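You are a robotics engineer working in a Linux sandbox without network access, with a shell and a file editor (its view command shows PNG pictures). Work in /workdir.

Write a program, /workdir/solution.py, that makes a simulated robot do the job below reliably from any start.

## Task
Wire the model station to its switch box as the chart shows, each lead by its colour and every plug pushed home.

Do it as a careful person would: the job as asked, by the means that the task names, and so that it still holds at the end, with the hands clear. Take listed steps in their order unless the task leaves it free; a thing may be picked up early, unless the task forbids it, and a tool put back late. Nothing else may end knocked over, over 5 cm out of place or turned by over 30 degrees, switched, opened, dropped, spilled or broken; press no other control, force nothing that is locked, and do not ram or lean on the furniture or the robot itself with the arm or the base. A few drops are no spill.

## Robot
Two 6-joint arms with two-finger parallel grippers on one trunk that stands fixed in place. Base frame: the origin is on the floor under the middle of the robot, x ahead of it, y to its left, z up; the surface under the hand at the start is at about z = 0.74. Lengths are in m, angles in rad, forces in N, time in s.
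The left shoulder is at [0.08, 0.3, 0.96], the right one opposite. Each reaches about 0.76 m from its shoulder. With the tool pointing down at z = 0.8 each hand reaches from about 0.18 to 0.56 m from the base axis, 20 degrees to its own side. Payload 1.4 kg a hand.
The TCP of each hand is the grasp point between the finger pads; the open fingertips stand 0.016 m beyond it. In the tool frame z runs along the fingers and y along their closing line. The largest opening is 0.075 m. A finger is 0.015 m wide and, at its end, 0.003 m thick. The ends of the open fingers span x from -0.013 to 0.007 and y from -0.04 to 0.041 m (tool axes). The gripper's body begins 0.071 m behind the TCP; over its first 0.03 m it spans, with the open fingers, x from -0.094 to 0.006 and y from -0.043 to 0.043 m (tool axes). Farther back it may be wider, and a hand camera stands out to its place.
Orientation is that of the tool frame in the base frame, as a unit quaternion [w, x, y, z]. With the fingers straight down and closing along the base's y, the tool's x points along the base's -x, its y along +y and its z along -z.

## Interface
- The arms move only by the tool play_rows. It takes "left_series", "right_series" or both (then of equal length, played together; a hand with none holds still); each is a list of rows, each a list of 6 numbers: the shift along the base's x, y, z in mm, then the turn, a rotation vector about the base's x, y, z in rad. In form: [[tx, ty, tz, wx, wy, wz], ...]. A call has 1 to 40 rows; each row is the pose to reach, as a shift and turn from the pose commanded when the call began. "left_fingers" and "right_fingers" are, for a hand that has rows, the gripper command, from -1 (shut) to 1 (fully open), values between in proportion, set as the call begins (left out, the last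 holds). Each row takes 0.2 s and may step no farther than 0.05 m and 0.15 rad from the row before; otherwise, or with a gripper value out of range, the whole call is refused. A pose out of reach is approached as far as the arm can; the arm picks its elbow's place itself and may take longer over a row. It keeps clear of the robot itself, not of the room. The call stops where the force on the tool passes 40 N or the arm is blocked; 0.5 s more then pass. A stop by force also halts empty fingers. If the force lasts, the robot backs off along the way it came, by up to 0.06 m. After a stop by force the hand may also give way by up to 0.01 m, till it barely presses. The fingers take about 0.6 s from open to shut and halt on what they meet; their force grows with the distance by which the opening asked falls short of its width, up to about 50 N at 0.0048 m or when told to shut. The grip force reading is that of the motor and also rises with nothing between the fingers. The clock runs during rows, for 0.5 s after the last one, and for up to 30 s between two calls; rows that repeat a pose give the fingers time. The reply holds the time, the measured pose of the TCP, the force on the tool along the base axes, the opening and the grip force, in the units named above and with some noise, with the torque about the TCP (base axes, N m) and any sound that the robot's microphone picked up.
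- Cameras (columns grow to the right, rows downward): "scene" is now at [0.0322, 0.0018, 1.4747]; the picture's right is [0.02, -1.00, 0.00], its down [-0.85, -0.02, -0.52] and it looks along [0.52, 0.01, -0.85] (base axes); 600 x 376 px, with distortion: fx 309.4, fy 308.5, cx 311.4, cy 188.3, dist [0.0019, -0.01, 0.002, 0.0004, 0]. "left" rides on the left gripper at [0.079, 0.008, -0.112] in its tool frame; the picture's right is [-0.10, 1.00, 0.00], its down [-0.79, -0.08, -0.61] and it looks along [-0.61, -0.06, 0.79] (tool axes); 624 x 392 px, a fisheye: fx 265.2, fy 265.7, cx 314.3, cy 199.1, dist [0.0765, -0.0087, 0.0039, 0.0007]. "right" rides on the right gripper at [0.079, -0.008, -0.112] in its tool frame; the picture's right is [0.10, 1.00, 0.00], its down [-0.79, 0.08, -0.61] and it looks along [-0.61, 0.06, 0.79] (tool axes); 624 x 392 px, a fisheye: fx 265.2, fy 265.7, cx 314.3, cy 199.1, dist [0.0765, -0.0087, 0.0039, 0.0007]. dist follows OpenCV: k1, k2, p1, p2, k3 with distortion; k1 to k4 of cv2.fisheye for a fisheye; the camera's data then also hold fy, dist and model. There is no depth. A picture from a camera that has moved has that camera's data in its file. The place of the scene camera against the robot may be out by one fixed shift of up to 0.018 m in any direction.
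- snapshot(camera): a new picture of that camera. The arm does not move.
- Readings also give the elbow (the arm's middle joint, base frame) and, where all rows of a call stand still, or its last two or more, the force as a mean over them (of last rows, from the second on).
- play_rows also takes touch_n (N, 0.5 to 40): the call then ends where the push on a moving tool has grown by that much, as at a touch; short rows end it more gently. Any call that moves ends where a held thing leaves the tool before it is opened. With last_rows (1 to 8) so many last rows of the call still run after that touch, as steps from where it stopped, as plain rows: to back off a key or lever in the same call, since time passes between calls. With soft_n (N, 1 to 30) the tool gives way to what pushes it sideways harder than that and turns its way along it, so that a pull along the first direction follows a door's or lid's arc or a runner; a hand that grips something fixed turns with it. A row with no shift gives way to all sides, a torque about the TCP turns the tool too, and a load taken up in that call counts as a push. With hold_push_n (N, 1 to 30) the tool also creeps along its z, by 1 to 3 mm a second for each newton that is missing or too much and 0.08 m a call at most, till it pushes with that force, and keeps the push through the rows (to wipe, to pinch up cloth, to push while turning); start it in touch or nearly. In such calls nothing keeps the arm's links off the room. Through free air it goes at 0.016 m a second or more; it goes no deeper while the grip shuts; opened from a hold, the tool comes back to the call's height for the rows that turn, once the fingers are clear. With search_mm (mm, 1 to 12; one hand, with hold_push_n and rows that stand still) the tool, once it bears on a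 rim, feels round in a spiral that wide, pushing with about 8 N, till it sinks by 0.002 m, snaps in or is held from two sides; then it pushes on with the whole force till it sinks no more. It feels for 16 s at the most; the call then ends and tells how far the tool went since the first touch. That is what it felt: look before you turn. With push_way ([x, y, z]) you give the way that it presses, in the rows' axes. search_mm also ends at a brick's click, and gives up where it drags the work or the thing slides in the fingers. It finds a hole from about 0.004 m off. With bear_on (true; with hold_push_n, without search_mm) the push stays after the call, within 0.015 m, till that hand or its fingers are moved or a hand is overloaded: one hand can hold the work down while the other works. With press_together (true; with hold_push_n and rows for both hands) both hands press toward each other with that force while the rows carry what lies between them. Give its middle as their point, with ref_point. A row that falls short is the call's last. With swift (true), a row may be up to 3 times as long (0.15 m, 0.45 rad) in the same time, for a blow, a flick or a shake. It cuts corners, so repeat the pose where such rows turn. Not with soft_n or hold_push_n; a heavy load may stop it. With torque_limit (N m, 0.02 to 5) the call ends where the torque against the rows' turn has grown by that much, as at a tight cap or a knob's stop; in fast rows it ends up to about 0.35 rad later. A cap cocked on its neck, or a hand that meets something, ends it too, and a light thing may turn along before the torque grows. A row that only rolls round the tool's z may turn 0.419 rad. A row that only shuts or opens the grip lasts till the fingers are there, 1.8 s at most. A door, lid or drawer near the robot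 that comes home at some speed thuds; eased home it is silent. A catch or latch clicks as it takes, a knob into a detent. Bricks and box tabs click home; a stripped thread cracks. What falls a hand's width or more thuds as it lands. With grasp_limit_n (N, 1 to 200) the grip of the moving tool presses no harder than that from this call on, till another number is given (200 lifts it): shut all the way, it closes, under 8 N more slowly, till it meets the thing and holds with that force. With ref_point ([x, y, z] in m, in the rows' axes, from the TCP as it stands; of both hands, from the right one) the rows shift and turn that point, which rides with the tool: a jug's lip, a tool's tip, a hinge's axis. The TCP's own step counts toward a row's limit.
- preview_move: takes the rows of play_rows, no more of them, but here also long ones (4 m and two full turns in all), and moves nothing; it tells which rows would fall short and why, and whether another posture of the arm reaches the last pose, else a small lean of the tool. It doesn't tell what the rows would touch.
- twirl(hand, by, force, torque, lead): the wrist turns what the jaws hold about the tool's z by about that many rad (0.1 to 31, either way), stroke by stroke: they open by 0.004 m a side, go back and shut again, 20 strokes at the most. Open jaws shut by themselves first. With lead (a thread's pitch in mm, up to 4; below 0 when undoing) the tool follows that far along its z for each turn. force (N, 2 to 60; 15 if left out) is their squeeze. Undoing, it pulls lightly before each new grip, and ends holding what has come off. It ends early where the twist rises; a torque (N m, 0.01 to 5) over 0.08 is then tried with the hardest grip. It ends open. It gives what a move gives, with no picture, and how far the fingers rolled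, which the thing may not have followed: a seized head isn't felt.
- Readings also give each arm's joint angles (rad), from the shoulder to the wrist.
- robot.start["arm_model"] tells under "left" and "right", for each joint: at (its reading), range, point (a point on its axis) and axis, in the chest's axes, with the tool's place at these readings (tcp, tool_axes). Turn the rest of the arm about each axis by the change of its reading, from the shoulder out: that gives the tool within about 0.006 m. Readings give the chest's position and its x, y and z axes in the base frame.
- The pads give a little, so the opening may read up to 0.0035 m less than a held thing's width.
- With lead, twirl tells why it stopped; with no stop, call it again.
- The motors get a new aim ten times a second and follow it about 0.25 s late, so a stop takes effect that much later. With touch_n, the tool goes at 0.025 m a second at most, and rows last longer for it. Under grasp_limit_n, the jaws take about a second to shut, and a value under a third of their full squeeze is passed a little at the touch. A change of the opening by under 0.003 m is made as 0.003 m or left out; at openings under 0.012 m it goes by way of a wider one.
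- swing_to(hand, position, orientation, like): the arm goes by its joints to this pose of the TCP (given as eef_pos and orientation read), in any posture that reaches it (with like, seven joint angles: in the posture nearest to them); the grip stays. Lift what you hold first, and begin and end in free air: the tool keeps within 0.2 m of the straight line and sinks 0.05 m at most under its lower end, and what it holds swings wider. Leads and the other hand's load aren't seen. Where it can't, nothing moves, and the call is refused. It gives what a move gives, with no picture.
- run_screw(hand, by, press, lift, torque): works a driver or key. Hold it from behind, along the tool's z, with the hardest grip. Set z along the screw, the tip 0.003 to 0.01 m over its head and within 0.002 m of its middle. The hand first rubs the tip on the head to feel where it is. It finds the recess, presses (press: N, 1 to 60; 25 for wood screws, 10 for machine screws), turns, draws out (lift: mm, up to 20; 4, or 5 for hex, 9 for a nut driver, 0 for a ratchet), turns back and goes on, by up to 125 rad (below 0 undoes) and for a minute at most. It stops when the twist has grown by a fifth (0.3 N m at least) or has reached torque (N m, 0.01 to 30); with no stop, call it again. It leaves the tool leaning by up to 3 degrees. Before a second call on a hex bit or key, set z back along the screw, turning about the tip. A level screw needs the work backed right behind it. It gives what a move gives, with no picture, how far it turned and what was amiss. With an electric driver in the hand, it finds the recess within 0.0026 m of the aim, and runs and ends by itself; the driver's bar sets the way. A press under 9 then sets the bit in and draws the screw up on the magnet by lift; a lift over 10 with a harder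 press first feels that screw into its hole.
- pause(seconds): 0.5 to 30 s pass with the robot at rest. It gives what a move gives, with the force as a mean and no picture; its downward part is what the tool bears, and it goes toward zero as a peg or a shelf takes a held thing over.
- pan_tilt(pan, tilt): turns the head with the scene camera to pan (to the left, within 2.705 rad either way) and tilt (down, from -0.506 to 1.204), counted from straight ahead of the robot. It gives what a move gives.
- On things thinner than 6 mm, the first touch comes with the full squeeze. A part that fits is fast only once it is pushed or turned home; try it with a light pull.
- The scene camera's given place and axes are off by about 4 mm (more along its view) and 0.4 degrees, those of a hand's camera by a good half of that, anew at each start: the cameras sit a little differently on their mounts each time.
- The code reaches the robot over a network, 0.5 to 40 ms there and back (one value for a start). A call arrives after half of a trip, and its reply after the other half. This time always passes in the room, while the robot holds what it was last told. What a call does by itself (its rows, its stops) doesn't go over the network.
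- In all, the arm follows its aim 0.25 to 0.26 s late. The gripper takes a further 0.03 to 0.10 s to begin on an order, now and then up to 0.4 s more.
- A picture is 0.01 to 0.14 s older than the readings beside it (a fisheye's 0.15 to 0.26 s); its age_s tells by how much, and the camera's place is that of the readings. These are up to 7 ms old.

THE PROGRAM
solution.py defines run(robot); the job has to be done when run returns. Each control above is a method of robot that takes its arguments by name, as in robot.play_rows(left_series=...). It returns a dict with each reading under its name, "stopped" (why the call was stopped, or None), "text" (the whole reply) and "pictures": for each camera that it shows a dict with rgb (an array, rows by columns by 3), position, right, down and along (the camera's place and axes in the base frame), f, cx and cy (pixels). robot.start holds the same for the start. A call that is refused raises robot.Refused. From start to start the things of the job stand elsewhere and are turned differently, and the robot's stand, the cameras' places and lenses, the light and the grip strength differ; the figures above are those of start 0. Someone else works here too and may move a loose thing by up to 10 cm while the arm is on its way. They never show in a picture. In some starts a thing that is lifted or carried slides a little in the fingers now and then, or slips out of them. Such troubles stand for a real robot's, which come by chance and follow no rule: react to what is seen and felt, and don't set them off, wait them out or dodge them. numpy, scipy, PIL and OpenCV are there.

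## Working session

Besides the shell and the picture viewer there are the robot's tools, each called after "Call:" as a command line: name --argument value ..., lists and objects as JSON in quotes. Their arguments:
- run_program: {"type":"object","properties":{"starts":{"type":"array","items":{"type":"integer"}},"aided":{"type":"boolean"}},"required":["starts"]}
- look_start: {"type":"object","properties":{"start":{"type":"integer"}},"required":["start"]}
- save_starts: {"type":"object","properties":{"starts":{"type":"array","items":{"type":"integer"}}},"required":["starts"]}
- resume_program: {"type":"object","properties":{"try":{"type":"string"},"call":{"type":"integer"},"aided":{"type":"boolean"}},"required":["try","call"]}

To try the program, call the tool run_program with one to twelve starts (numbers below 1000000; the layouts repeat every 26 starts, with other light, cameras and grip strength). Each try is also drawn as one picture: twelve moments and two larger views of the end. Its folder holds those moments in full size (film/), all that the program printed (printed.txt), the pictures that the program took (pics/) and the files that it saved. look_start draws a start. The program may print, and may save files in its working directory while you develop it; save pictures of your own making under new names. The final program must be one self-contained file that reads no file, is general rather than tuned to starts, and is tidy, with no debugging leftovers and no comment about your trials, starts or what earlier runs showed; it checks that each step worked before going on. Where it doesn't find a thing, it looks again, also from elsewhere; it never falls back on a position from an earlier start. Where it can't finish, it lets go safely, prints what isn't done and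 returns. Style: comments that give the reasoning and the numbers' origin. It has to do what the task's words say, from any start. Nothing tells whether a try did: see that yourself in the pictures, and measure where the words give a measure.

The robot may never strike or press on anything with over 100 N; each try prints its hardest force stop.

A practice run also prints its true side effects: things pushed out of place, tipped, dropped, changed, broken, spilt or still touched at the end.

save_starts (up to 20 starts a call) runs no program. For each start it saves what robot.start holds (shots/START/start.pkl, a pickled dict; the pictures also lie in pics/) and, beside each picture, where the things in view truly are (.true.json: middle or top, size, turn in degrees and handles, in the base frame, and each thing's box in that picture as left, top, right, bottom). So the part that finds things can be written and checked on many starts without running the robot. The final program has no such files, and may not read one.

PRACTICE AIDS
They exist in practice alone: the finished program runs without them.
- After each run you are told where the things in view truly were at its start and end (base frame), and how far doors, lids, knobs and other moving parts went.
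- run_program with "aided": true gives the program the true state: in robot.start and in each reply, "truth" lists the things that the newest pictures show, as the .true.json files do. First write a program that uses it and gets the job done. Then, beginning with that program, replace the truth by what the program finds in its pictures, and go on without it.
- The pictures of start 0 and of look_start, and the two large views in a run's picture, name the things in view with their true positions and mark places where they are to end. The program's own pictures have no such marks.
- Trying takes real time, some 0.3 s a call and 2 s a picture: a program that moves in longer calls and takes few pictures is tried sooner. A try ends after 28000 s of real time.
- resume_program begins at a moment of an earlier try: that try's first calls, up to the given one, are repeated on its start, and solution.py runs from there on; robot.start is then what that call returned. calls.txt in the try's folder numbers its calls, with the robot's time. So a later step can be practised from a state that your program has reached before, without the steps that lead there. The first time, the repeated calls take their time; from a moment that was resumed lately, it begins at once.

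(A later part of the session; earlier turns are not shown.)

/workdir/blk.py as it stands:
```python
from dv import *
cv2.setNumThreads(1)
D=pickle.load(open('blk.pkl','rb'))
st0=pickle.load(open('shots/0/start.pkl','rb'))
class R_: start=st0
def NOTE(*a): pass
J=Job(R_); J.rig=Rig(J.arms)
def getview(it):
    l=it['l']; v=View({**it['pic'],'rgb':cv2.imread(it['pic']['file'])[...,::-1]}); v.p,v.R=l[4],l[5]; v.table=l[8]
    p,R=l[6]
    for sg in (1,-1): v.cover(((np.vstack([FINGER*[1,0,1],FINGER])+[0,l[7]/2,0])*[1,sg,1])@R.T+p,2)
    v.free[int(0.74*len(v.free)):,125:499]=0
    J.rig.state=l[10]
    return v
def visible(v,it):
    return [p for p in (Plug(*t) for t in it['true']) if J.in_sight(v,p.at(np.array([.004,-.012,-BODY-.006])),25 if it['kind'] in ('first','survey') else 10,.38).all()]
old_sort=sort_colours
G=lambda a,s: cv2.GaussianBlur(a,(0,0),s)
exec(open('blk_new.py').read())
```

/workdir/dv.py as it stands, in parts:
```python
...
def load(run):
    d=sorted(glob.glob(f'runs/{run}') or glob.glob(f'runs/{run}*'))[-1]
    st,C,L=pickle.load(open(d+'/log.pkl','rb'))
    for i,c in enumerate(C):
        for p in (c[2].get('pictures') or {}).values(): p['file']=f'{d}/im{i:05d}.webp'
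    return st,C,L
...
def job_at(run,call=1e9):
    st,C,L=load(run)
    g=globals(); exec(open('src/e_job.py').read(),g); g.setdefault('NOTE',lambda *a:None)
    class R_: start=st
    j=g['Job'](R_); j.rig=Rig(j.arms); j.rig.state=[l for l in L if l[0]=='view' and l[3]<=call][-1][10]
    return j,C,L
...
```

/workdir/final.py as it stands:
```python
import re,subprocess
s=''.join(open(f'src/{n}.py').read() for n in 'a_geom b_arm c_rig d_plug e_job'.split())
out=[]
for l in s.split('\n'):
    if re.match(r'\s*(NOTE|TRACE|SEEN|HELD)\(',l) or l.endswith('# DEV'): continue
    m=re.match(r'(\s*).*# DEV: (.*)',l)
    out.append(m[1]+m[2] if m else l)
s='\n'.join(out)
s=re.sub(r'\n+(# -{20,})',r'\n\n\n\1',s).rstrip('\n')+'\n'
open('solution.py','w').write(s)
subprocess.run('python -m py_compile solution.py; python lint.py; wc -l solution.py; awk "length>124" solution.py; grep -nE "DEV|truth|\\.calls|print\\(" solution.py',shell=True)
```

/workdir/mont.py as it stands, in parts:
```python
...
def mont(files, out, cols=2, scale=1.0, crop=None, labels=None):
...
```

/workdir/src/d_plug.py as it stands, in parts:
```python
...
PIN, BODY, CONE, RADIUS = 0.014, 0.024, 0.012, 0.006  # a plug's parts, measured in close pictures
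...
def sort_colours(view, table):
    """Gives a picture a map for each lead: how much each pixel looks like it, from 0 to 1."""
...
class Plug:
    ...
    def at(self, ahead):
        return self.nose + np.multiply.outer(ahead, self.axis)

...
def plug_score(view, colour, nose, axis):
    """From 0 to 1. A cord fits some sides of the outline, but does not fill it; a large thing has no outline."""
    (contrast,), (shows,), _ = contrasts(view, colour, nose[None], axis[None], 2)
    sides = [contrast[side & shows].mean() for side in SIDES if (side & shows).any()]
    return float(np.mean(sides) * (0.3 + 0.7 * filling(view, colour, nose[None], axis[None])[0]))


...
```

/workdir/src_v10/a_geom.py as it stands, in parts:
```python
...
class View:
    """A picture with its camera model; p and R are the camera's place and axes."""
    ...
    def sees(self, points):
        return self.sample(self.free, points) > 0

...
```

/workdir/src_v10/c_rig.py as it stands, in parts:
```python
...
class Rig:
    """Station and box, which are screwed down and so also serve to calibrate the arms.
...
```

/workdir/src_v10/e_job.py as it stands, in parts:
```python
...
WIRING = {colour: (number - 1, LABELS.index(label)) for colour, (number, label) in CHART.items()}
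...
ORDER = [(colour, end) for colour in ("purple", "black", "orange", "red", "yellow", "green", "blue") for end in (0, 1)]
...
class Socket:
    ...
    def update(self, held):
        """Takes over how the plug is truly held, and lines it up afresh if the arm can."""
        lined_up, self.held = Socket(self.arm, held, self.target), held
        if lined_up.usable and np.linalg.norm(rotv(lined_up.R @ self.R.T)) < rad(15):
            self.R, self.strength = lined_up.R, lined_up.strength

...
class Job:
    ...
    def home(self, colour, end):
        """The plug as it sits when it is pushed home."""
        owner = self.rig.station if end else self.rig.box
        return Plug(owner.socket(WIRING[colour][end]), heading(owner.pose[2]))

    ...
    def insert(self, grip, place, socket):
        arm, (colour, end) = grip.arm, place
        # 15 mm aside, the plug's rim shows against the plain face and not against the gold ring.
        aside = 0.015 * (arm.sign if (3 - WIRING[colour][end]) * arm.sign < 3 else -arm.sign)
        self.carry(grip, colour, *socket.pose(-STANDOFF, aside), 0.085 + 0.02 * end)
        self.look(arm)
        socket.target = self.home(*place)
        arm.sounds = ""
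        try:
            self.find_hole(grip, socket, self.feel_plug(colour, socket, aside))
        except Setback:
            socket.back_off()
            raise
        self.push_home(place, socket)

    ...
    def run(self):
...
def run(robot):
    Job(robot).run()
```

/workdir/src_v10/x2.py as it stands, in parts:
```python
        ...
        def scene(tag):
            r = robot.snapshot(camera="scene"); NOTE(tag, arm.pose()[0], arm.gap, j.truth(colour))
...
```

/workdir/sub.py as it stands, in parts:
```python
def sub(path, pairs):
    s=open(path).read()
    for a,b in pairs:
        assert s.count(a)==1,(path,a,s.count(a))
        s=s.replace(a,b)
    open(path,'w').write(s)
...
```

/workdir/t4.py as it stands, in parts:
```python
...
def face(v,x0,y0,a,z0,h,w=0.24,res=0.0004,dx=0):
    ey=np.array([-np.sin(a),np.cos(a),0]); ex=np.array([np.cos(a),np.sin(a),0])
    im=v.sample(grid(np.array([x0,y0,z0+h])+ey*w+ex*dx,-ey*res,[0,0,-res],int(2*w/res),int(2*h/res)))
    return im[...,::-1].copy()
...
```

```bash
cd /workdir && cat > t129.py <<'E'
from dv import *
from multiprocessing import Pool
cv2.setNumThreads(1)
I=pickle.load(open('insp.pkl','rb'))
class R_: start=pickle.load(open('shots/0/start.pkl','rb'))
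J=Job(R_); J.rig=Rig(J.arms)
def unpack(d):
    v=View.__new__(View); v.__dict__.update(d); v.rgb=cv2.imdecode(d['rgb'],1).astype(np.float32); v.free=cv2.imdecode(d['free'],0); v.fisheye=True; v.maps={}; v.tracked=1
    J.rig.state=d['state']; sort_colours(v,v.table); return v
def work(run):
    res={}
    for n,d in enumerate(I[run]):
        v=unpack(d)
        for place in ORDER:
            h=J.home(*place); dist=np.linalg.norm(v.p-h.middle)
            if dist>.33 or not v.sees(h.at(-np.linspace(0,BODY+CONE,5))).all(): continue
            outs=np.arange(-.003,.008,.00025)
            s=np.array([plug_score(v,place[0],h.at(-o),h.axis) for o in outs])
            if s.max()<.45: continue
            w=np.maximum(s-s.max()+.05,0)
            res.setdefault(place,[]).append((1000*(w@outs)/w.sum(),s.max(),dist,n))
    return run,res
if __name__=='__main__':
    R=dict(Pool(2).map(work,list(I))); pickle.dump(R,open('v/outs.pkl','wb'))
    for place in ORDER:
        m=sorted((round(float(np.median([x[0] for x in r[place]])),1),run[9:],len(r[place])) for run,r in R.items() if place in r)
        print(place,len(m),np.percentile([x[0] for x in m],[5,50,90]).round(1),np.round(np.mean([np.std([x[0] for x in r[place]]) for r in R.values() if place in r]),2),m[-5:])
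E
time python t129.py
```

```text
('purple', 0) 48 [-0.9 -0.6 -0.5] 0.16 [(-0.4, '129', 2), (-0.4, '94', 3), (0.0, '123', 2), (0.1, '20', 2), (1.2, '25', 1)]
('purple', 1) 47 [-1.1 -0.6 -0.2] 0.3 [(-0.1, '129', 5), (-0.1, '144', 6), (-0.0, '107', 5), (-0.0, '38', 5), (0.4, '202', 5)]
('black', 0) 49 [-1.1 -0.7 -0.4] 0.17 [(-0.4, '144', 2), (-0.4, '175', 2), (-0.4, '176', 3), (-0.4, '20', 3), (0.2, '25', 1)]
('black', 1) 51 [-0.6  0.5  1.3] 0.41 [(1.3, '109', 3), (1.3, '20', 3), (1.4, '37', 3), (1.5, '202', 4), (1.7, '141', 3)]
('orange', 0) 52 [-0.5 -0.2  0.1] 0.39 [(0.3, '184', 5), (0.4, '38', 5), (0.8, '25', 1), (2.1, '123', 3), (4.7, '73', 5)]
('orange', 1) 47 [-0.8 -0.3 -0.1] 0.26 [(-0.0, '123', 3), (0.0, '15', 3), (0.1, '144', 3), (0.2, '184', 2), (0.3, '38', 3)]
('red', 0) 49 [-1.2 -0.9 -0.6] 0.26 [(-0.6, '33', 2), (-0.5, '121', 3), (-0.5, '144', 2), (-0.5, '148', 3), (0.1, '20', 3)]
('red', 1) 52 [-0.4  0.   0.6] 0.27 [(0.6, '70', 3), (0.6, '71', 1), (0.7, '32', 3), (1.1, '109', 4), (1.1, '202', 3)]
('yellow', 0) 50 [-0.7 -0.1  0.6] 1.28 [(0.8, '70', 2), (1.5, '120', 2), (1.9, '143', 3), (2.0, '129', 4), (3.0, '23', 1)]
('yellow', 1) 51 [-0.4  0.1  0.4] 0.63 [(0.4, '94', 6), (0.5, '141', 4), (1.0, '202', 2), (1.3, '32', 2), (1.6, '139', 2)]
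('green', 0) 52 [-0.6 -0.4 -0.2] 0.23 [(-0.1, '20', 5), (-0.1, '27', 5), (-0.0, '137', 5), (0.1, '25', 1), (3.0, '32', 2)]
('green', 1) 50 [-1.3 -1.1  0. ] 0.38 [(-0.0, '175', 4), (-0.0, '31', 1), (0.1, '97', 4), (0.2, '32', 1), (0.7, '25', 1)]
('blue', 0) 51 [-0.4 -0.2  0. ] 0.18 [(0.1, '32', 1), (0.2, '20', 5), (0.8, '73', 4), (1.0, '71', 1), (1.5, '176', 5)]
('blue', 1) 51 [1.2 1.7 2. ] 0.41 [(2.0, '54', 4), (2.0, '83', 4), (2.1, '32', 3), (2.2, '129', 5), (2.2, '141', 4)]
real	0m22.503s
user	0m41.495s
sys	0m1.129s
```

```bash
cd /workdir && python - <<'E'
from sub import sub
sub('src/e_job.py',[("""        # 15 mm aside, the plug's rim shows against the plain face and not against the gold ring.
        aside = 0.015 * (arm.sign if (3 - WIRING[colour][end]) * arm.sign < 3 else -arm.sign)
""","""        # 15 mm aside, the plug's rim shows against the plain face and not against the gold ring. At the box it comes
        # down on the side of the empty sockets: a wired cord caught under the pin would be pinched against the face.
        inward = WIRING[colour][end] - 3
        aside = 0.015 * (arm.sign if end and abs(inward) < 3 else np.sign(inward) or 1)
""")])
E
cat rs.sh src/w_resume.py; ./rs.sh 4 6; awk '$2>470 && $2<492' runs/028_start184/calls.txt | head -20
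```

```text
#!/bin/bash
# rs.sh N M [extra py]: dev build for resume_program; first N places of ORDER count as seated, stops when first M are seated
cat > src/w_resume.py <<P


def _resumed(self):
    self.seated, self.snapped = set(ORDER[:$1]), set(ORDER[:$1])
    advance = self.advance
    def limited(place):
        if ORDER.index(place) >= $2: raise StopIteration
        advance(place)
    self.advance = limited
    _track = Rig.track
    Rig.track = lambda s, a, v, reaches=(0.007, 0.003), least=7, learn=True: _track(s, a, v, reaches, min(least, max(17 - $1, 8)), learn)
    self.calibrate()
    $3
    self.attempt(self.search)
    try: self.wire()
    except StopIteration: pass
    self.overlook(self.home(ORDER[$2 - 1][0], 0).middle)
    for arm in self.arms: self.park(arm)
Job.run = _resumed
P
./b.sh src/w_resume.py; python lint.py | grep -v unused


def _resumed(self):
    self.seated, self.snapped = set(ORDER[:2]), set(ORDER[:2])
    advance = self.advance
    def limited(place):
        if ORDER.index(place) >= 4: raise StopIteration
        advance(place)
    self.advance = limited
    _track = Rig.track
    Rig.track = lambda s, a, v, reaches=(0.007, 0.003), least=7, learn=True: _track(s, a, v, reaches, min(least, max(17 - 2, 8)), learn)
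    self.calibrate()
    
    self.attempt(self.search)
    try: self.wire()
    except StopIteration: pass
    self.overlook(self.home(ORDER[4 - 1][0], 0).middle)
    for arm in self.arms: self.park(arm)
Job.run = _resumed
never used: []
347 471.8 s play_rows
348 473.7 s play_rows
349 476.8 s play_rows
350 478.8 s play_rows
351 480.3 s play_rows
352 483.3 s play_rows
353 483.4 s snapshot
354 488.6 s play_rows
355 488.6 s snapshot
356 490.5 s play_rows
357 490.6 s snapshot
358 491.7 s play_rows
```

Call:
resume_program --try "028_start184" --call 352

```text
start 184: the program ran to its end; ended at 719 s after 160 calls; force stops 0; side effects: none; picture: runs/030_start184/film.png
truly, at the start (base frame, m): red lead middle [0.337, 0.412, 0.743]; red plug middle [0.302, 0.327, 0.746], turned 164.0 degrees; red plug middle [0.342, 0.32, 0.746], turned -4.0 degrees; yellow lead middle [0.438, 0.495, 0.743]; yellow plug middle [0.39, 0.417, 0.746], turned -14.0 degrees; yellow plug middle [0.427, 0.404, 0.746], turned 149.0 degrees; green lead middle [0.458, 0.414, 0.743]; green plug middle [0.421, 0.328, 0.746], turned 171.0 degrees; green plug middle [0.46, 0.325, 0.746], turned 171.0 degrees; blue lead middle [0.615, 0.492, 0.743]; orange lead middle [0.408, -0.193, 0.743]; orange plug middle [0.366, -0.111, 0.746], turned 22.0 degrees; orange plug middle [0.405, -0.101, 0.746], turned 24.0 degrees; black lead middle [0.473, -0.207, 0.743]; black plug middle [0.478, -0.115, 0.746], turned 160.0 degrees; black plug middle [0.516, -0.126, 0.746], turned -11.0 degrees
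truly, at the end (base frame, m): red lead middle [0.337, 0.412, 0.743]; red plug middle [0.302, 0.327, 0.746], turned 164.0 degrees; red plug middle [0.342, 0.32, 0.746], turned -4.0 degrees; yellow lead middle [0.438, 0.495, 0.743]; yellow plug middle [0.39, 0.417, 0.746], turned -14.0 degrees; yellow plug middle [0.427, 0.404, 0.746], turned 149.0 degrees; green lead middle [0.458, 0.414, 0.743]; green plug middle [0.421, 0.328, 0.746], turned 171.0 degrees; green plug middle [0.46, 0.325, 0.746], turned 171.0 degrees; blue lead middle [0.615, 0.492, 0.743]; blue plug middle [0.605, 0.4, 0.746], turned 10.0 degrees; blue plug middle [0.644, 0.404, 0.746], turned 34.0 degrees; orange lead middle [0.395, -0.035, 0.764]; orange plug middle [0.409, 0.058, 0.758], turned 88.0 degrees; orange plug middle [0.514, -0.086, 0.798], turned 83.0 degrees; black lead middle [0.41, 0.036, 0.771]
```

```bash
cd /workdir && python final.py | tail -5 && cp solution.py final_v11.py && cp -r src src_v11 && awk 'length>120' solution.py | wc -l; rm insp.pkl
```

```text
unused view in inspect
never used: []
2032 solution.py
1906:        print(f"{describe(place)}: {setback}" if place else setback)
2028:        print("Not done: " + "; ".join(missing) if missing else "All plugs are home.")
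0
```

Call:
run_program --starts '[228,210,188,190,192,194,195,196,197,198,199,200]'

```text
start 228: the program ran to its end; ended at 1503 s after 1142 calls; force stops 2, the hardest at 40 N; side effects: none; picture: runs/031_start228/film.png
truly, at the start (base frame, m): red lead middle [0.371, 0.228, 0.743]; red plug middle [0.335, 0.156, 0.746], turned 137.0 degrees; red plug middle [0.368, 0.134, 0.746], turned 22.0 degrees; yellow lead middle [0.41, 0.372, 0.743]; yellow plug middle [0.393, 0.277, 0.746], turned 6.0 degrees; yellow plug middle [0.432, 0.286, 0.746], turned 179.0 degrees; green lead middle [0.464, 0.374, 0.745]; green plug middle [0.476, 0.285, 0.746], turned -163.0 degrees; green plug middle [0.514, 0.295, 0.746], turned -161.0 degrees; blue lead middle [0.682, 0.359, 0.743]; blue plug middle [0.643, 0.275, 0.746], turned -9.0 degrees; blue plug middle [0.681, 0.266, 0.746], turned 15.0 degrees; orange lead middle [0.291, -0.411, 0.743]; orange plug middle [0.292, -0.319, 0.746], turned -5.0 degrees; orange plug middle [0.331, -0.328, 0.746], turned -4.0 degrees; black lead middle [0.36, -0.306, 0.743]
truly, at the end (base frame, m): red lead middle [0.391, 0.097, 0.764]; red plug middle [0.409, 0.076, 0.758], turned 90.0 degrees; red plug middle [0.514, 0.074, 0.798], turned -115.0 degrees; yellow lead middle [0.398, 0.122, 0.771]; yellow plug middle [0.409, 0.034, 0.758], turned 91.0 degrees; yellow plug middle [0.514, 0.136, 0.798], turned 93.0 degrees; green lead middle [0.409, -0.061, 0.769]; green plug middle [0.409, -0.008, 0.758], turned 92.0 degrees; green plug middle [0.514, -0.112, 0.798], turned -90.0 degrees; blue lead middle [0.39, 0.007, 0.765]; blue plug middle [0.409, -0.05, 0.758], turned -90.0 degrees; blue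 plug middle [0.514, 0.012, 0.798], turned -92.0 degrees; orange lead middle [0.395, -0.185, 0.765]; orange plug middle [0.409, -0.092, 0.758], turned -55.0 degrees; orange plug middle [0.514, -0.236, 0.798], turned 87.0 degrees; black lead middle [0.417, -0.126, 0.773]
blue plug in switch box socket 4: the plug has slid in the fingers
All plugs are home.

start 210: the program ran to its end; ended at 1368 s after 1007 calls; force stops 2, the hardest at 41 N; side effects: none; picture: runs/031_start210/film.png
truly, at the start (base frame, m): red lead middle [0.337, 0.412, 0.743]; red plug middle [0.302, 0.327, 0.746], turned 164.0 degrees; red plug middle [0.342, 0.32, 0.746], turned -4.0 degrees; yellow lead middle [0.438, 0.495, 0.743]; yellow plug middle [0.39, 0.417, 0.746], turned -14.0 degrees; yellow plug middle [0.427, 0.404, 0.746], turned 149.0 degrees; green lead middle [0.458, 0.414, 0.743]; green plug middle [0.421, 0.328, 0.746], turned 171.0 degrees; green plug middle [0.46, 0.325, 0.746], turned 171.0 degrees; blue lead middle [0.615, 0.492, 0.743]; blue plug middle [0.605, 0.4, 0.746], turned 10.0 degrees; blue plug middle [0.644, 0.404, 0.746], turned 34.0 degrees; orange lead middle [0.408, -0.193, 0.743]; orange plug middle [0.366, -0.111, 0.746], turned 22.0 degrees; orange plug middle [0.405, -0.101, 0.746], turned 24.0 degrees; black lead middle [0.473, -0.207, 0.743]
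truly, at the end (base frame, m): red lead middle [0.404, 0.262, 0.765]; red plug middle [0.409, 0.226, 0.758], turned 93.0 degrees; red plug middle [0.514, 0.224, 0.798], turned 94.0 degrees; yellow lead middle [0.391, 0.262, 0.763]; yellow plug middle [0.409, 0.184, 0.758], turned 91.0 degrees; yellow plug middle [0.514, 0.286, 0.798], turned -92.0 degrees; green lead middle [0.406, 0.077, 0.777]; green plug middle [0.409, 0.142, 0.758], turned -92.0 degrees; green plug middle [0.514, 0.038, 0.798], turned 90.0 degrees; blue lead middle [0.391, 0.16, 0.765]; blue plug middle [0.409, 0.1, 0.758], turned 90.0 degrees; blue plug middle [0.514, 0.162, 0.798], turned 90.0 degrees; orange lead middle [0.395, -0.035, 0.765]; orange plug middle [0.409, 0.058, 0.758], turned 89.0 degrees; orange plug middle [0.514, -0.086, 0.798], turned 91.0 degrees; black lead middle [0.417, 0.039, 0.773]
All plugs are home.

start 188: the program ran to its end; ended at 1880 s after 1443 calls; force stops 3, the hardest at 41 N; side effects: none; picture: runs/031_start188/film.png
truly, at the start (base frame, m): red lead middle [0.227, 0.361, 0.743]; red plug middle [0.241, 0.269, 0.746], turned -166.0 degrees; red plug middle [0.278, 0.284, 0.746], turned 26.0 degrees; yellow lead middle [0.284, 0.27, 0.745]; yellow plug middle [0.241, 0.19, 0.746], turned -15.0 degrees; yellow plug middle [0.279, 0.178, 0.746], turned -6.0 degrees; green lead middle [0.383, 0.319, 0.743]; green plug middle [0.34, 0.238, 0.746], turned 158.0 degrees; green plug middle [0.379, 0.227, 0.746], turned 159.0 degrees; blue lead middle [0.5, 0.334, 0.743]; blue plug middle [0.486, 0.243, 0.746], turned 8.0 degrees; blue plug middle [0.526, 0.245, 0.746], turned 32.0 degrees; orange lead middle [0.295,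 -0.299, 0.743]; orange plug middle [0.228, -0.272, 0.746], turned 30.0 degrees; orange plug middle [0.255, -0.193, 0.746], turned -159.0 degrees; black lead middle [0.35, -0.427, 0.743]
truly, at the end (base frame, m): red lead middle [0.349, 0.109, 0.764]; red plug middle [0.359, 0.076, 0.758], turned 90.0 degrees; red plug middle [0.464, 0.074, 0.798], turned 103.0 degrees; yellow lead middle [0.344, 0.115, 0.773]; yellow plug middle [0.464, 0.136, 0.798], turned 87.0 degrees; yellow plug middle [0.359, 0.034, 0.758], turned -93.0 degrees; green lead middle [0.346, -0.08, 0.774]; green plug middle [0.359, -0.008, 0.758], turned 96.0 degrees; green plug middle [0.464, -0.112, 0.798], turned -94.0 degrees; blue lead middle [0.341, 0.008, 0.764]; blue plug middle [0.359, -0.05, 0.758], turned 89.0 degrees; blue plug middle [0.464, 0.012, 0.798], turned 93.0 degrees; orange lead middle [0.345, -0.184, 0.776]; orange plug middle [0.464, -0.236, 0.798], turned -93.0 degrees; orange plug middle [0.359, -0.092, 0.758], turned -87.0 degrees; black lead middle [0.364, -0.127, 0.775]
black plug in station socket STATION: the pin does not find the hole
green plug in station socket CLOCK: the arm was stopped
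blue plug in station socket LAMPS: the arm was stopped
All plugs are home.

start 190: the program ran to its end; ended at 1432 s after 1002 calls; force stops 0; side effects: none; picture: runs/031_start190/film.png
truly, at the start (base frame, m): red lead middle [0.2, 0.232, 0.743]; red plug middle [0.195, 0.14, 0.746], turned -177.0 degrees; red plug middle [0.235, 0.146, 0.746], turned 15.0 degrees; yellow lead middle [0.243, 0.305, 0.743]; yellow plug middle [0.242, 0.213, 0.746], turned 16.0 degrees; yellow plug middle [0.281, 0.221, 0.746], turned 174.0 degrees; green lead middle [0.366, 0.272, 0.743]; green plug middle [0.321, 0.191, 0.746], turned 157.0 degrees; green plug middle [0.36, 0.18, 0.746], turned 157.0 degrees; blue lead middle [0.515, 0.352, 0.743]; blue plug middle [0.496, 0.262, 0.746], turned 5.0 degrees; blue plug middle [0.536, 0.262, 0.746], turned 29.0 degrees; orange lead middle [0.195, -0.408, 0.743]; orange plug middle [0.177, -0.318, 0.746], turned 6.0 degrees; orange plug middle [0.217, -0.319, 0.746], turned 6.0 degrees; black lead middle [0.312, -0.469, 0.743]
truly, at the end (base frame, m): red lead middle [0.301, 0.111, 0.764]; red plug middle [0.309, 0.076, 0.758], turned -90.0 degrees; red plug middle [0.414, 0.074, 0.798], turned -92.0 degrees; yellow lead middle [0.291, 0.11, 0.769]; yellow plug middle [0.414, 0.136, 0.798], turned 89.0 degrees; yellow plug middle [0.309, 0.034, 0.758], turned -97.0 degrees; green lead middle [0.299, -0.078, 0.777]; green plug middle [0.309, -0.008, 0.758], turned -93.0 degrees; green plug middle [0.414, -0.112, 0.798], turned 92.0 degrees; blue lead middle [0.298, 0.007, 0.776]; blue plug middle [0.309, -0.05, 0.758], turned 90.0 degrees; blue plug middle [0.414, 0.012, 0.798], turned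 -90.0 degrees; orange lead middle [0.294, -0.181, 0.776]; orange plug middle [0.414, -0.236, 0.798], turned 90.0 degrees; orange plug middle [0.309, -0.092, 0.758], turned -89.0 degrees; black lead middle [0.314, -0.126, 0.772]
blue plug in switch box socket 4: the socket is out of this grip's reach
All plugs are home.

start 192: the program ran to its end; ended at 1110 s after 842 calls; force stops 0; side effects: none; picture: runs/031_start192/film.png
truly, at the start (base frame, m): red lead middle [0.3, 0.518, 0.743]; red plug middle [0.283, 0.427, 0.746], turned 176.0 degrees; red plug middle [0.323, 0.428, 0.746], turned 8.0 degrees; yellow lead middle [0.457, 0.514, 0.743]; yellow plug middle [0.402, 0.44, 0.746], turned -20.0 degrees; yellow plug middle [0.438, 0.424, 0.746], turned 137.0 degrees; green lead middle [0.533, 0.493, 0.743]; green plug middle [0.488, 0.413, 0.746], turned 156.0 degrees; green plug middle [0.526, 0.402, 0.746], turned 157.0 degrees; orange lead middle [0.419, -0.385, 0.743]; orange plug middle [0.397, -0.296, 0.746], turned 3.0 degrees; orange plug middle [0.438, -0.295, 0.746], turned -145.0 degrees; black lead middle [0.437, -0.306, 0.747]; black plug middle [0.415, -0.22, 0.746], turned 165.0 degrees; black plug middle [0.454, -0.229, 0.746], turned 166.0 degrees; purple lead middle [0.487, -0.247, 0.743]
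truly, at the end (base frame, m): red lead middle [0.402, 0.259, 0.779]; red plug middle [0.409, 0.226, 0.758], turned -103.0 degrees; red plug middle [0.514, 0.224, 0.798], turned 92.0 degrees; yellow lead middle [0.388, 0.256, 0.776]; yellow plug middle [0.409, 0.184, 0.758], turned 91.0 degrees; yellow plug middle [0.514, 0.286, 0.798], turned 91.0 degrees; green lead middle [0.425, 0.123, 0.776]; green plug middle [0.409, 0.142, 0.758], turned -92.0 degrees; green plug middle [0.514, 0.038, 0.798], turned 98.0 degrees; blue lead middle [0.391, 0.158, 0.764]; blue plug middle [0.409, 0.1, 0.758], turned 90.0 degrees; blue plug middle [0.514, 0.162, 0.798], turned 91.0 degrees; orange lead middle [0.395, -0.035, 0.765]; orange plug middle [0.409, 0.058, 0.758], turned 89.0 degrees; orange plug middle [0.514, -0.086, 0.798], turned -90.0 degrees; black lead middle [0.429, 0.018, 0.777]
All plugs are home.

start 194: the program ran to its end; ended at 1484 s after 1119 calls; force stops 0; side effects: none; picture: runs/031_start194/film.png
truly, at the start (base frame, m): red lead middle [0.267, 0.261, 0.744]; red plug middle [0.225, 0.177, 0.746], turned 171.0 degrees; red plug middle [0.265, 0.171, 0.746], turned 0.0 degrees; yellow lead middle [0.29, 0.359, 0.743]; yellow plug middle [0.244, 0.279, 0.746], turned -11.0 degrees; yellow plug middle [0.282, 0.267, 0.746], turned 142.0 degrees; green lead middle [0.412, 0.338, 0.743]; green plug middle [0.354, 0.266, 0.746], turned 147.0 degrees; green plug middle [0.39, 0.249, 0.746], turned 148.0 degrees; blue lead middle [0.513, 0.394, 0.743]; blue plug middle [0.574, 0.324, 0.746], turned 57.0 degrees; orange lead middle [0.402, -0.313, 0.743]; orange plug middle [0.382, -0.223, 0.746], turned 9.0 degrees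; orange plug middle [0.422, -0.223, 0.746], turned 10.0 degrees; black lead middle [0.333, -0.292, 0.743]; black plug middle [0.267, -0.227, 0.746], turned -152.0 degrees
truly, at the end (base frame, m): red lead middle [0.354, 0.163, 0.763]; red plug middle [0.359, 0.126, 0.758], turned 92.0 degrees; red plug middle [0.464, 0.124, 0.798], turned 92.0 degrees; yellow lead middle [0.342, 0.161, 0.771]; yellow plug middle [0.464, 0.186, 0.798], turned 89.0 degrees; yellow plug middle [0.359, 0.084, 0.758], turned 96.0 degrees; green lead middle [0.349, -0.028, 0.777]; green plug middle [0.359, 0.042, 0.758], turned -107.0 degrees; green plug middle [0.464, -0.062, 0.798], turned 91.0 degrees; blue lead middle [0.341, 0.059, 0.763]; blue plug middle [0.359, 0.0, 0.758], turned 86.0 degrees; blue plug middle [0.464, 0.062, 0.798], turned -88.0 degrees; orange lead middle [0.356, -0.126, 0.774]; orange plug middle [0.464, -0.186, 0.798], turned 90.0 degrees; orange plug middle [0.359, -0.042, 0.758], turned -89.0 degrees; black lead middle [0.357, -0.07, 0.77]
All plugs are home.

start 195: the program ran to its end; ended at 1100 s after 827 calls; force stops 0; side effects: none; picture: runs/031_start195/film.png
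truly, at the start (base frame, m): red lead middle [0.356, 0.362, 0.749]; red plug middle [0.299, 0.292, 0.746], turned 146.0 degrees; red plug middle [0.333, 0.272, 0.746], turned 147.0 degrees; yellow lead middle [0.317, 0.452, 0.743]; yellow plug middle [0.354, 0.367, 0.746], turned 39.0 degrees; yellow plug middle [0.386, 0.391, 0.746], turned 137.0 degrees; green lead middle [0.439, 0.461, 0.743]; green plug middle [0.463, 0.372, 0.746], turned -159.0 degrees; green plug middle [0.498, 0.391, 0.746], turned -159.0 degrees; blue plug middle [0.675, 0.388, 0.746], turned 3.0 degrees; blue plug middle [0.715, 0.387, 0.746], turned 27.0 degrees; orange lead middle [0.27, -0.224, 0.743]; orange plug middle [0.292, -0.135, 0.746], turned -25.0 degrees; orange plug middle [0.328, -0.153, 0.746], turned -22.0 degrees; black lead middle [0.414, -0.303, 0.743]; black plug middle [0.403, -0.211, 0.746], turned 169.0 degrees
truly, at the end (base frame, m): red lead middle [0.396, 0.255, 0.764]; red plug middle [0.409, 0.226, 0.758], turned 128.0 degrees; red plug middle [0.514, 0.224, 0.798], turned 114.0 degrees; yellow lead middle [0.389, 0.258, 0.768]; yellow plug middle [0.409, 0.184, 0.758], turned 91.0 degrees; yellow plug middle [0.514, 0.286, 0.798], turned 98.0 degrees; green lead middle [0.424, 0.123, 0.777]; green plug middle [0.409, 0.142, 0.758], turned -124.0 degrees; green plug middle [0.514, 0.038, 0.798], turned -104.0 degrees; blue lead middle [0.39, 0.158, 0.764]; blue plug middle [0.409, 0.1, 0.758], turned 90.0 degrees; blue plug middle [0.514, 0.162, 0.798], turned -89.0 degrees; orange lead middle [0.395, -0.035, 0.766]; orange plug middle [0.409, 0.058, 0.758], turned -85.0 degrees; orange plug middle [0.514, -0.086, 0.798], turned 100.0 degrees; black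 lead middle [0.414, 0.025, 0.771]
All plugs are home.

start 196: the program ran to its end; ended at 1205 s after 903 calls; force stops 0; side effects: none; picture: runs/031_start196/film.png
truly, at the start (base frame, m): red lead middle [0.227, 0.232, 0.743]; red plug middle [0.229, 0.14, 0.746], turned -173.0 degrees; red plug middle [0.268, 0.149, 0.746], turned 19.0 degrees; yellow lead middle [0.318, 0.203, 0.743]; yellow plug middle [0.354, 0.118, 0.746], turned 40.0 degrees; yellow plug middle [0.387, 0.141, 0.746], turned -164.0 degrees; green lead middle [0.481, 0.307, 0.743]; green plug middle [0.443, 0.223, 0.746], turned 161.0 degrees; green plug middle [0.482, 0.215, 0.746], turned 162.0 degrees; blue lead middle [0.606, 0.318, 0.743]; blue plug middle [0.557, 0.24, 0.746], turned -16.0 degrees; blue plug middle [0.594, 0.226, 0.746], turned 8.0 degrees; orange lead middle [0.223, -0.37, 0.743]; orange plug middle [0.228, -0.279, 0.746], turned -11.0 degrees; orange plug middle [0.266, -0.289, 0.746], turned -5.0 degrees; black lead middle [0.473, -0.413, 0.743]
truly, at the end (base frame, m): red lead middle [0.345, 0.056, 0.768]; red plug middle [0.359, 0.026, 0.758], turned 91.0 degrees; red plug middle [0.464, 0.024, 0.798], turned -93.0 degrees; yellow lead middle [0.339, 0.059, 0.769]; yellow plug middle [0.359, -0.016, 0.758], turned 92.0 degrees; yellow plug middle [0.464, 0.086, 0.798], turned 99.0 degrees; green lead middle [0.375, -0.079, 0.776]; green plug middle [0.359, -0.058, 0.758], turned -100.0 degrees; green plug middle [0.464, -0.162, 0.798], turned 92.0 degrees; blue lead middle [0.34, -0.042, 0.765]; blue plug middle [0.359, -0.1, 0.758], turned -91.0 degrees; blue plug middle [0.464, -0.038, 0.798], turned 88.0 degrees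; orange lead middle [0.345, -0.234, 0.78]; orange plug middle [0.464, -0.286, 0.798], turned -89.0 degrees; orange plug middle [0.359, -0.142, 0.758], turned -89.0 degrees; black lead middle [0.366, -0.177, 0.771]
All plugs are home.

start 197: the program ran to its end; ended at 1238 s after 947 calls; force stops 0; side effects: none; picture: runs/031_start197/film.png
truly, at the start (base frame, m): red lead middle [0.265, 0.202, 0.743]; red plug middle [0.239, 0.113, 0.746], turned 170.0 degrees; red plug middle [0.279, 0.111, 0.746], turned 2.0 degrees; yellow lead middle [0.277, 0.267, 0.744]; yellow plug middle [0.314, 0.183, 0.746], turned 37.0 degrees; yellow plug middle [0.347, 0.207, 0.746], turned 37.0 degrees; green lead middle [0.393, 0.275, 0.743]; green plug middle [0.404, 0.184, 0.746], turned -168.0 degrees; green plug middle [0.442, 0.197, 0.746], turned -167.0 degrees; blue lead middle [0.466, 0.356, 0.743]; blue plug middle [0.503, 0.272, 0.746], turned 40.0 degrees; blue plug middle [0.535, 0.295, 0.746], turned 65.0 degrees; orange lead middle [0.229, -0.328, 0.743]; orange plug middle [0.251, -0.239, 0.746], turned -21.0 degrees; orange plug middle [0.287, -0.257, 0.746], turned -17.0 degrees; black lead middle [0.348, -0.454, 0.743]
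truly, at the end (base frame, m): red lead middle [0.347, 0.107, 0.768]; red plug middle [0.359, 0.076, 0.758], turned -93.0 degrees; red plug middle [0.464, 0.074, 0.798], turned -142.0 degrees; yellow lead middle [0.351, 0.105, 0.775]; yellow plug middle [0.464, 0.136, 0.798], turned 88.0 degrees; yellow plug middle [0.359, 0.034, 0.758], turned 91.0 degrees; green lead middle [0.375, -0.028, 0.777]; green plug middle [0.359, -0.008, 0.758], turned -94.0 degrees; green plug middle [0.464, -0.112, 0.798], turned -62.0 degrees; blue lead middle [0.345, 0.013, 0.768]; blue plug middle [0.464, 0.012, 0.798], turned 90.0 degrees; blue plug middle [0.359, -0.05, 0.758], turned -100.0 degrees; orange lead middle [0.344, -0.184, 0.774]; orange plug middle [0.464, -0.236, 0.798], turned -89.0 degrees; orange plug middle [0.359, -0.092, 0.758], turned -89.0 degrees; black lead middle [0.363, -0.125, 0.77]
All plugs are home.

start 198: the program ran to its end; ended at 1530 s after 1063 calls; force stops 1, the hardest at 53 N; side effects: none; picture: runs/031_start198/film.png
truly, at the start (base frame, m): red lead middle [0.195, 0.453, 0.743]; red plug middle [0.192, 0.361, 0.746], turned -175.0 degrees; red plug middle [0.232, 0.368, 0.746], turned 17.0 degrees; yellow lead middle [0.28, 0.39, 0.743]; yellow plug middle [0.297, 0.3, 0.746], turned 27.0 degrees; yellow plug middle [0.333, 0.315, 0.746], turned -176.0 degrees; green lead middle [0.4, 0.435, 0.743]; green plug middle [0.375, 0.347, 0.746], turned 170.0 degrees; green plug middle [0.415, 0.344, 0.746], turned 170.0 degrees; blue lead middle [0.528, 0.468, 0.743]; blue plug middle [0.545, 0.378, 0.746], turned 27.0 degrees; blue plug middle [0.581, 0.393, 0.746], turned 51.0 degrees; orange lead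 middle [0.226, -0.243, 0.743]; orange plug middle [0.203, -0.154, 0.746], turned 10.0 degrees; orange plug middle [0.243, -0.153, 0.746], turned 10.0 degrees; black lead middle [0.313, -0.382, 0.743]
truly, at the end (base frame, m): red lead middle [0.322, 0.205, 0.792]; red plug middle [0.414, 0.174, 0.798], turned -90.0 degrees; red plug middle [0.309, 0.176, 0.758], turned -92.0 degrees; yellow lead middle [0.29, 0.192, 0.79]; yellow plug middle [0.309, 0.134, 0.758], turned 92.0 degrees; yellow plug middle [0.414, 0.236, 0.798], turned 99.0 degrees; green lead middle [0.323, 0.072, 0.781]; green plug middle [0.309, 0.092, 0.758], turned 92.0 degrees; green plug middle [0.414, -0.012, 0.798], turned 167.0 degrees; blue lead middle [0.292, 0.112, 0.766]; blue plug middle [0.309, 0.05, 0.758], turned -94.0 degrees; blue plug middle [0.414, 0.112, 0.798], turned 78.0 degrees; orange lead middle [0.294, -0.076, 0.776]; orange plug middle [0.414, -0.136, 0.798], turned 90.0 degrees; orange plug middle [0.309, 0.008, 0.758], turned -77.0 degrees; black lead middle [0.315, -0.025, 0.771]
red plug in station socket CROSSING: the plug lies out of this grip's reach
red plug in station socket CROSSING: the plug lies out of this grip's reach
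blue plug in switch box socket 4: the fingers do not hold the plug by its body (0.0 m)
blue plug in switch box socket 4: the fingers do not hold the plug by its body (0.0 m)
blue plug in switch box socket 4: the fingers do not hold the plug by its body (0.0 m)
blue plug in station socket LAMPS: the cord is caught
All plugs are home.

start 199: the program ran to its end; ended at 1240 s after 918 calls; force stops 1, the hardest at 40 N; side effects: none; picture: runs/031_start199/film.png
truly, at the start (base frame, m): red lead middle [0.322, 0.331, 0.743]; red plug middle [0.315, 0.239, 0.746], turned -179.0 degrees; red plug middle [0.355, 0.245, 0.746], turned 12.0 degrees; yellow lead middle [0.337, 0.21, 0.745]; yellow plug middle [0.282, 0.133, 0.746], turned -14.0 degrees; yellow plug middle [0.321, 0.123, 0.746], turned -14.0 degrees; green lead middle [0.423, 0.286, 0.743]; green plug middle [0.399, 0.197, 0.746], turned 171.0 degrees; green plug middle [0.439, 0.195, 0.746], turned 171.0 degrees; blue lead middle [0.619, 0.366, 0.743]; blue plug middle [0.63, 0.274, 0.746], turned 23.0 degrees; blue plug middle [0.668, 0.287, 0.746], turned 47.0 degrees; orange lead middle [0.35, -0.421, 0.744]; orange plug middle [0.286, -0.354, 0.746], turned 33.0 degrees; orange plug middle [0.321, -0.334, 0.746], turned 31.0 degrees; black lead middle [0.4, -0.395, 0.743]
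truly, at the end (base frame, m): red lead middle [0.469, 0.105, 0.786]; red plug middle [0.409, 0.076, 0.758], turned -76.0 degrees; red plug middle [0.514, 0.074, 0.798], turned -93.0 degrees; yellow lead middle [0.389, 0.11, 0.775]; yellow plug middle [0.409, 0.034, 0.758], turned 91.0 degrees; yellow plug middle [0.512, 0.136, 0.798], turned -90.0 degrees; green lead middle [0.4, -0.078, 0.776]; green plug middle [0.409, -0.008, 0.758], turned 98.0 degrees; green plug middle [0.514, -0.112, 0.798], turned 90.0 degrees; blue lead middle [0.39, 0.008, 0.765]; blue plug middle [0.409, -0.05, 0.758], turned 89.0 degrees; blue plug middle [0.514, 0.012, 0.798], turned -73.0 degrees; orange lead middle [0.395, -0.185, 0.766]; orange plug middle [0.409, -0.092, 0.758], turned -89.0 degrees; orange plug middle [0.514, -0.236, 0.798], turned 86.0 degrees; black lead middle [0.414, -0.125, 0.771]
yellow plug in station socket SIGNAL: the cord is caught
yellow plug in station socket SIGNAL: the cord is caught
green plug in station socket CLOCK: the arm was stopped
All plugs are home.

start 200: the program ran to its end; ended at 51 s after 30 calls; force stops 0; side effects: none; picture: runs/031_start200/film.png
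truly, at the start (base frame, m): red lead middle [0.296, 0.158, 0.743]; red plug middle [0.269, 0.069, 0.746], turned 169.0 degrees; red plug middle [0.309, 0.066, 0.746], turned 1.0 degrees; yellow lead middle [0.374, 0.224, 0.743]; yellow plug middle [0.347, 0.135, 0.746], turned 0.0 degrees; yellow plug middle [0.387, 0.132, 0.746], turned 157.0 degrees; green lead middle [0.496, 0.159, 0.743]; green plug middle [0.43, 0.096, 0.746], turned 139.0 degrees; green plug middle [0.463, 0.074, 0.746], turned 140.0 degrees; blue lead middle [0.643, 0.216, 0.743]; blue plug middle [0.629, 0.124, 0.746], turned 7.0 degrees; blue plug middle [0.669, 0.127, 0.746], turned 32.0 degrees; orange lead middle [0.317, -0.465, 0.743]; orange plug middle [0.294, -0.376, 0.746], turned 10.0 degrees; orange plug middle [0.335, -0.374, 0.746], turned 12.0 degrees; black lead middle [0.332, -0.53, 0.744]
truly, at the end (base frame, m): red lead middle [0.296, 0.158, 0.743]; red plug middle [0.269, 0.069, 0.746], turned 169.0 degrees; red plug middle [0.309, 0.066, 0.746], turned 1.0 degrees; yellow lead middle [0.374, 0.224, 0.743]; yellow plug middle [0.347, 0.135, 0.746], turned 0.0 degrees; yellow plug middle [0.387, 0.132, 0.746], turned 157.0 degrees; green lead middle [0.496, 0.159, 0.743]; green plug middle [0.43, 0.096, 0.746], turned 139.0 degrees; green plug middle [0.463, 0.074, 0.746], turned 140.0 degrees; blue lead middle [0.643, 0.216, 0.743]; blue plug middle [0.629, 0.124, 0.746], turned 7.0 degrees; blue plug middle [0.669, 0.127, 0.746], turned 32.0 degrees; orange lead middle [0.317, -0.465, 0.743]; orange plug middle [0.294, -0.376, 0.746], turned 10.0 degrees; orange plug middle [0.335, -0.374, 0.746], turned 12.0 degrees; black lead middle [0.332, -0.53, 0.744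]
the station is not in sight
the station is not in sight
the station is not in sight
Not done: purple plug in switch box socket 7; purple plug in station socket POINTS; black plug in switch box socket 6; black plug in station socket STATION; orange plug in switch box socket 5; orange plug in station socket CABIN; red plug in switch box socket 1; red plug in station socket CROSSING; yellow plug in switch box socket 2; yellow plug in station socket SIGNAL; green plug in switch box socket 3; green plug in station socket CLOCK; blue plug in switch box socket 4; blue plug in station socket LAMPS
```

```bash
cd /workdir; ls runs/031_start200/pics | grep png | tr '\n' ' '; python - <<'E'
from mont import *
import glob
mont(sorted(glob.glob('/workdir/runs/031_start200/pics/*scene.png'))[1:5],'/workdir/v/a.png',2,1)
E
sed -n 52,124p src/c_rig.py; sed -n 200,281p src/c_rig.py; grep -h " rig " runs/0[12]*/dev.txt | awk '{print $NF}' | sort -n | head -20 | tr '\n' ' '
```

```text
000_left.png 000_right.png 000_scene.png 004_scene.png 006_scene.png 008_scene.png 010_scene.png 015_scene.png 017_scene.png 019_scene.png 021_scene.png 026_scene.png 028_scene.png 030_scene.png 032_scene.png 
    def cell(self, local):
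        return tuple(int(round((local - self.origin) @ way / CELL ** 2)) for way in (self.across, self.down))

    def sketch(self, labels):
        """Draws a front from its measures: 14.6 mm gold rings, on the station in 59 by 40 mm white labels."""
        owner = self.owner
        y, z = self.points[..., 1], self.points[..., 2]
        dy, dz = (y / owner.pitch + 0.5) % 1 * owner.pitch - owner.pitch / 2, z - owner.socket_z
        beyond = np.abs(y) > 3.5 * owner.pitch
        layers = [(np.minimum(owner.width / 2 - np.abs(y), z), (0.15, 0.15) if labels else (0.85, 0.85))]
        if labels:
            layers += [(np.minimum(0.0295 - np.abs(dy), 0.0198 - np.abs(dz - 0.0047)) - beyond, (1, 1)),
                       (np.minimum(0.026 - np.abs(dy), 0.005 - np.abs(dz - 0.0175)) - beyond, (0.65, 0.65))]
        layers += [(0.0073 - np.hypot(dy, dz) - beyond, (0.8, 0.25)),
                   (0.0022 - np.hypot(dy, dz) - beyond, (0.15, 0.15))]
        image = np.full(y.shape + (2,), (0.9, 0.75))  # the table's tone
        for depth, tone in layers:
            image += np.clip(depth / CELL + 0.5, 0, 1)[..., None] * (tone - image)
        self.texture = cv2.GaussianBlur(image.astype(np.float32), (0, 0), 1.5)
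        self.marks = [self.cell([0, k * owner.pitch, owner.socket_z]) for k in range(-3, 4)]
        if labels:
            self.marks += [self.cell([0, (k + 0.5) * owner.pitch, owner.socket_z - 0.013]) for k in range(-4, 4)]

    def gather(self, view):
        """Adds a tracked picture to the face's mean picture; near and square views count most."""
        points = self.owner.world(self.points)
        rays = self.owner.local(view.p) - self.points
        weight = view.sees(points) * (np.maximum(rays @ self.normal, 0) / (rays ** 2).sum(-1) ** 1.25) ** 3
        weight = cv2.GaussianBlur(cv2.erode(weight, np.ones((15, 15))), (0, 0), 3)[..., None]
        self.total, self.weights = self.total + weight * view.sample(view.tone, points), self.weights + weight

    def learn(self, marks):
        """Adds marks in the lettering, so that the face can be tracked when plugs hide its rings."""
        self.texture = (self.total / self.weights).astype(np.float32)
        self.marks = self.marks + [self.cell(mark) for mark in marks]

    def matches(self, view, reach):
        """Looks for each mark within reach (m) of where it should be: (unit, place on it, pixel)."""
        if not self.marks:
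            return []
        h, r = self.HALF, int(reach / CELL)
        cols, rows = np.array(self.marks).T
        places = self.points[rows, cols]
        facing = unit(self.owner.local(view.p) - places) @ self.normal > 0.22
        found = []
        for i, j, place, ok in zip(cols, rows, places, facing & view.sees(self.owner.world(places))):
            if not ok:
                continue
            corner = place - (h + r) * (self.across + self.down)
            side = 2 * (h + r) + 1
            patch = view.sample(view.tone, self.owner.world(lattice(corner, self.across, self.down, side, side)))
            fit = cv2.matchTemplate(patch, self.texture[j - h:j + h + 1, i - h:i + h + 1], cv2.TM_CCOEFF_NORMED)
            _, score, _, (a, b) = cv2.minMaxLoc(fit)
            if score > 0.78 and 0 < a < 2 * r and 0 < b < 2 * r:
                seen = (place + (a - r + vertex(fit[b, a - 1:a + 2])) * self.across
                        + (b - r + vertex(fit[b - 1:b + 2, a])) * self.down)
                found.append((self.owner, place, view.project(self.owner.world(seen))))
        return found

    def slide(self, view, pose, sideways, upward):
        """Slides the whole face in its plane over a picture: the best likeness and its shift."""
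        k = 4
        cut = np.s_[self.RIM:-self.RIM + 12:k, self.RIM - 12:-self.RIM + 12:k]
        model = np.ascontiguousarray(cv2.GaussianBlur(self.texture, (0, 0), 2.5)[cut])
        nx, ny = int(sideways / CELL / k), int(upward / CELL / k)
        corner = self.points[cut][0, 0] - k * (nx * self.across + ny * self.down)
        points = lattice(corner, k * self.across, k * self.down, model.shape[1] + 2 * nx, model.shape[0] + 2 * ny)
        fit = cv2.matchTemplate(view.sample(view.tone, self.owner.world(points, pose)), model, cv2.TM_CCOEFF_NORMED)
        _, score, _, (a, b) = cv2.minMaxLoc(fit)
        return score, k * ((a - nx) * self.across + (b - ny) * self.down)


        _, p, R = aim(0, 0.06)
        guesses = []
        for nearer in np.linspace(-0.024, 0.024, 7):
            for roll in rad(np.linspace(-6, 6, 9)):
                view.p, view.R = p + nearer * ray, rotm(ray * roll) @ R
                aim(0.05, 0.012)
                guesses.append(aim(0.01, 0.005))
        for _, view.p, view.R in sorted(guesses, key=lambda guess: -guess[0])[:8]:
            # The labels repeat, but 17 of the 22 sketched marks fit only if both rows are matched the right way.
            if self.track(arm, view, (0.012, 0.006, 0.003), least=17):
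                return True
        return False

    def track(self, arm, view, reaches=(0.007, 0.003), least=7, learn=True):
        """Corrects the camera's pose and the filter by the marks in a picture. False if too few fit.

        An arm that presses on something bends, so the filter must not learn from such a picture.
        """
        before, rest = self.state, arm.rest
        for reach in reaches:
            found = [m for face in (self.front, self.box_front, self.box_top) for m in face.matches(view, reach)]
            if len(found) < 7:
                break
            information, misses = self.adjust(arm, view, found, before)
        else:
            view.fit = (int((misses < 1.2).sum()), len(found), float(np.median(misses)))  # DEV
            if (misses < 1.2).sum() >= max(least, 0.6 * len(found)):
                if learn:
                    self.information = information
                else:
                    self.state = before
                    arm.pin(view)
                return True
        self.state, arm.rest = before, rest
        arm.place(view)
        return False

    def adjust(self, arm, view, found, before):
        """Gauss-Newton on the filter's state and this picture's own six unknowns, deaf to wrong matches."""
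        n = len(before)
        prior = np.zeros((n + 6, n + 6))
        prior[:n, :n], prior[n:, n:] = self.information, np.diag(self.UNEXPLAINED ** -2)
        pixels = np.array([m[2] for m in found])
        first = 6 + 18 * self.arms.index(arm)
        change = np.zeros(n + 6)
        for scale in (30, 8, 3, 1.5, 0.8, 0.6, 0.6, None):
            self.state = before + change[:n]
            arm.rest = (np.zeros(3), np.eye(3))
            arm.place(view)
            view.p, view.R = view.p + change[n:n + 3], rotm(change[n + 3:]) @ view.R
            arm.pin(view)
            points = np.array([owner.world(place) for owner, place, _ in found])
            at = view.project(points)
            misses = np.linalg.norm(pixels - at, axis=1)
            if scale is None:
                break
            slope = np.stack([(view.project(points + 1e-5 * e) - at) / 1e-5 for e in np.eye(3)], -1)
            H = np.zeros((len(found), 2, n + 6))
            H[..., n:] = np.concatenate([-slope, np.cross(slope, (points - view.p)[:, None])], -1)
            H[..., first:first + 18] = H[..., n:] @ arm.sensitivity(view)
            for row, point, gradient, (owner, _, _) in zip(H, points, slope, found):
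                k = 0 if owner is self.station else 3
                row[:, k:k + 2] = gradient[:, :2]
                row[:, k + 2] = gradient @ np.cross(UP, point - owner.world([0, 0, 0]))
            # Marks match to about 0.4 pixels.
            weights = np.repeat(1 / (1 + (misses / scale) ** 2), 2) / 0.4 ** 2
            H = H.reshape(-1, n + 6)
            total = prior + H.T * weights @ H
            change += np.linalg.solve(total, H.T * weights @ (pixels - at).ravel() - prior @ change)
        return total[:n, :n] - total[:n, n:] @ np.linalg.solve(total[n:, n:], total[n:, :n]), misses

    def gather(self, view):
        self.front.gather(view)
        self.box_top.gather(view)

    def learn(self):
        station, box = self.station, self.box
        self.front.learn([[0, k * station.pitch + dy, station.socket_z + 0.0145]
                          for k in range(-3, 4) for dy in (-0.016, 0.016)])
        self.box_top.learn([[0.0145, k * box.pitch, box.height] for k in range(-3, 4)]
                           + [[0.036, dy, box.height] for dy in (-0.03, -0.01, 0.01, 0.03)])

0.8692 0.8698 0.8718 0.877 0.8772 0.8858 0.8859 0.8886 0.8919 0.8944 0.8945 0.8948 0.895 0.895 0.9021 0.9021 0.9022 0.9022 0.9037 0.9055 
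```

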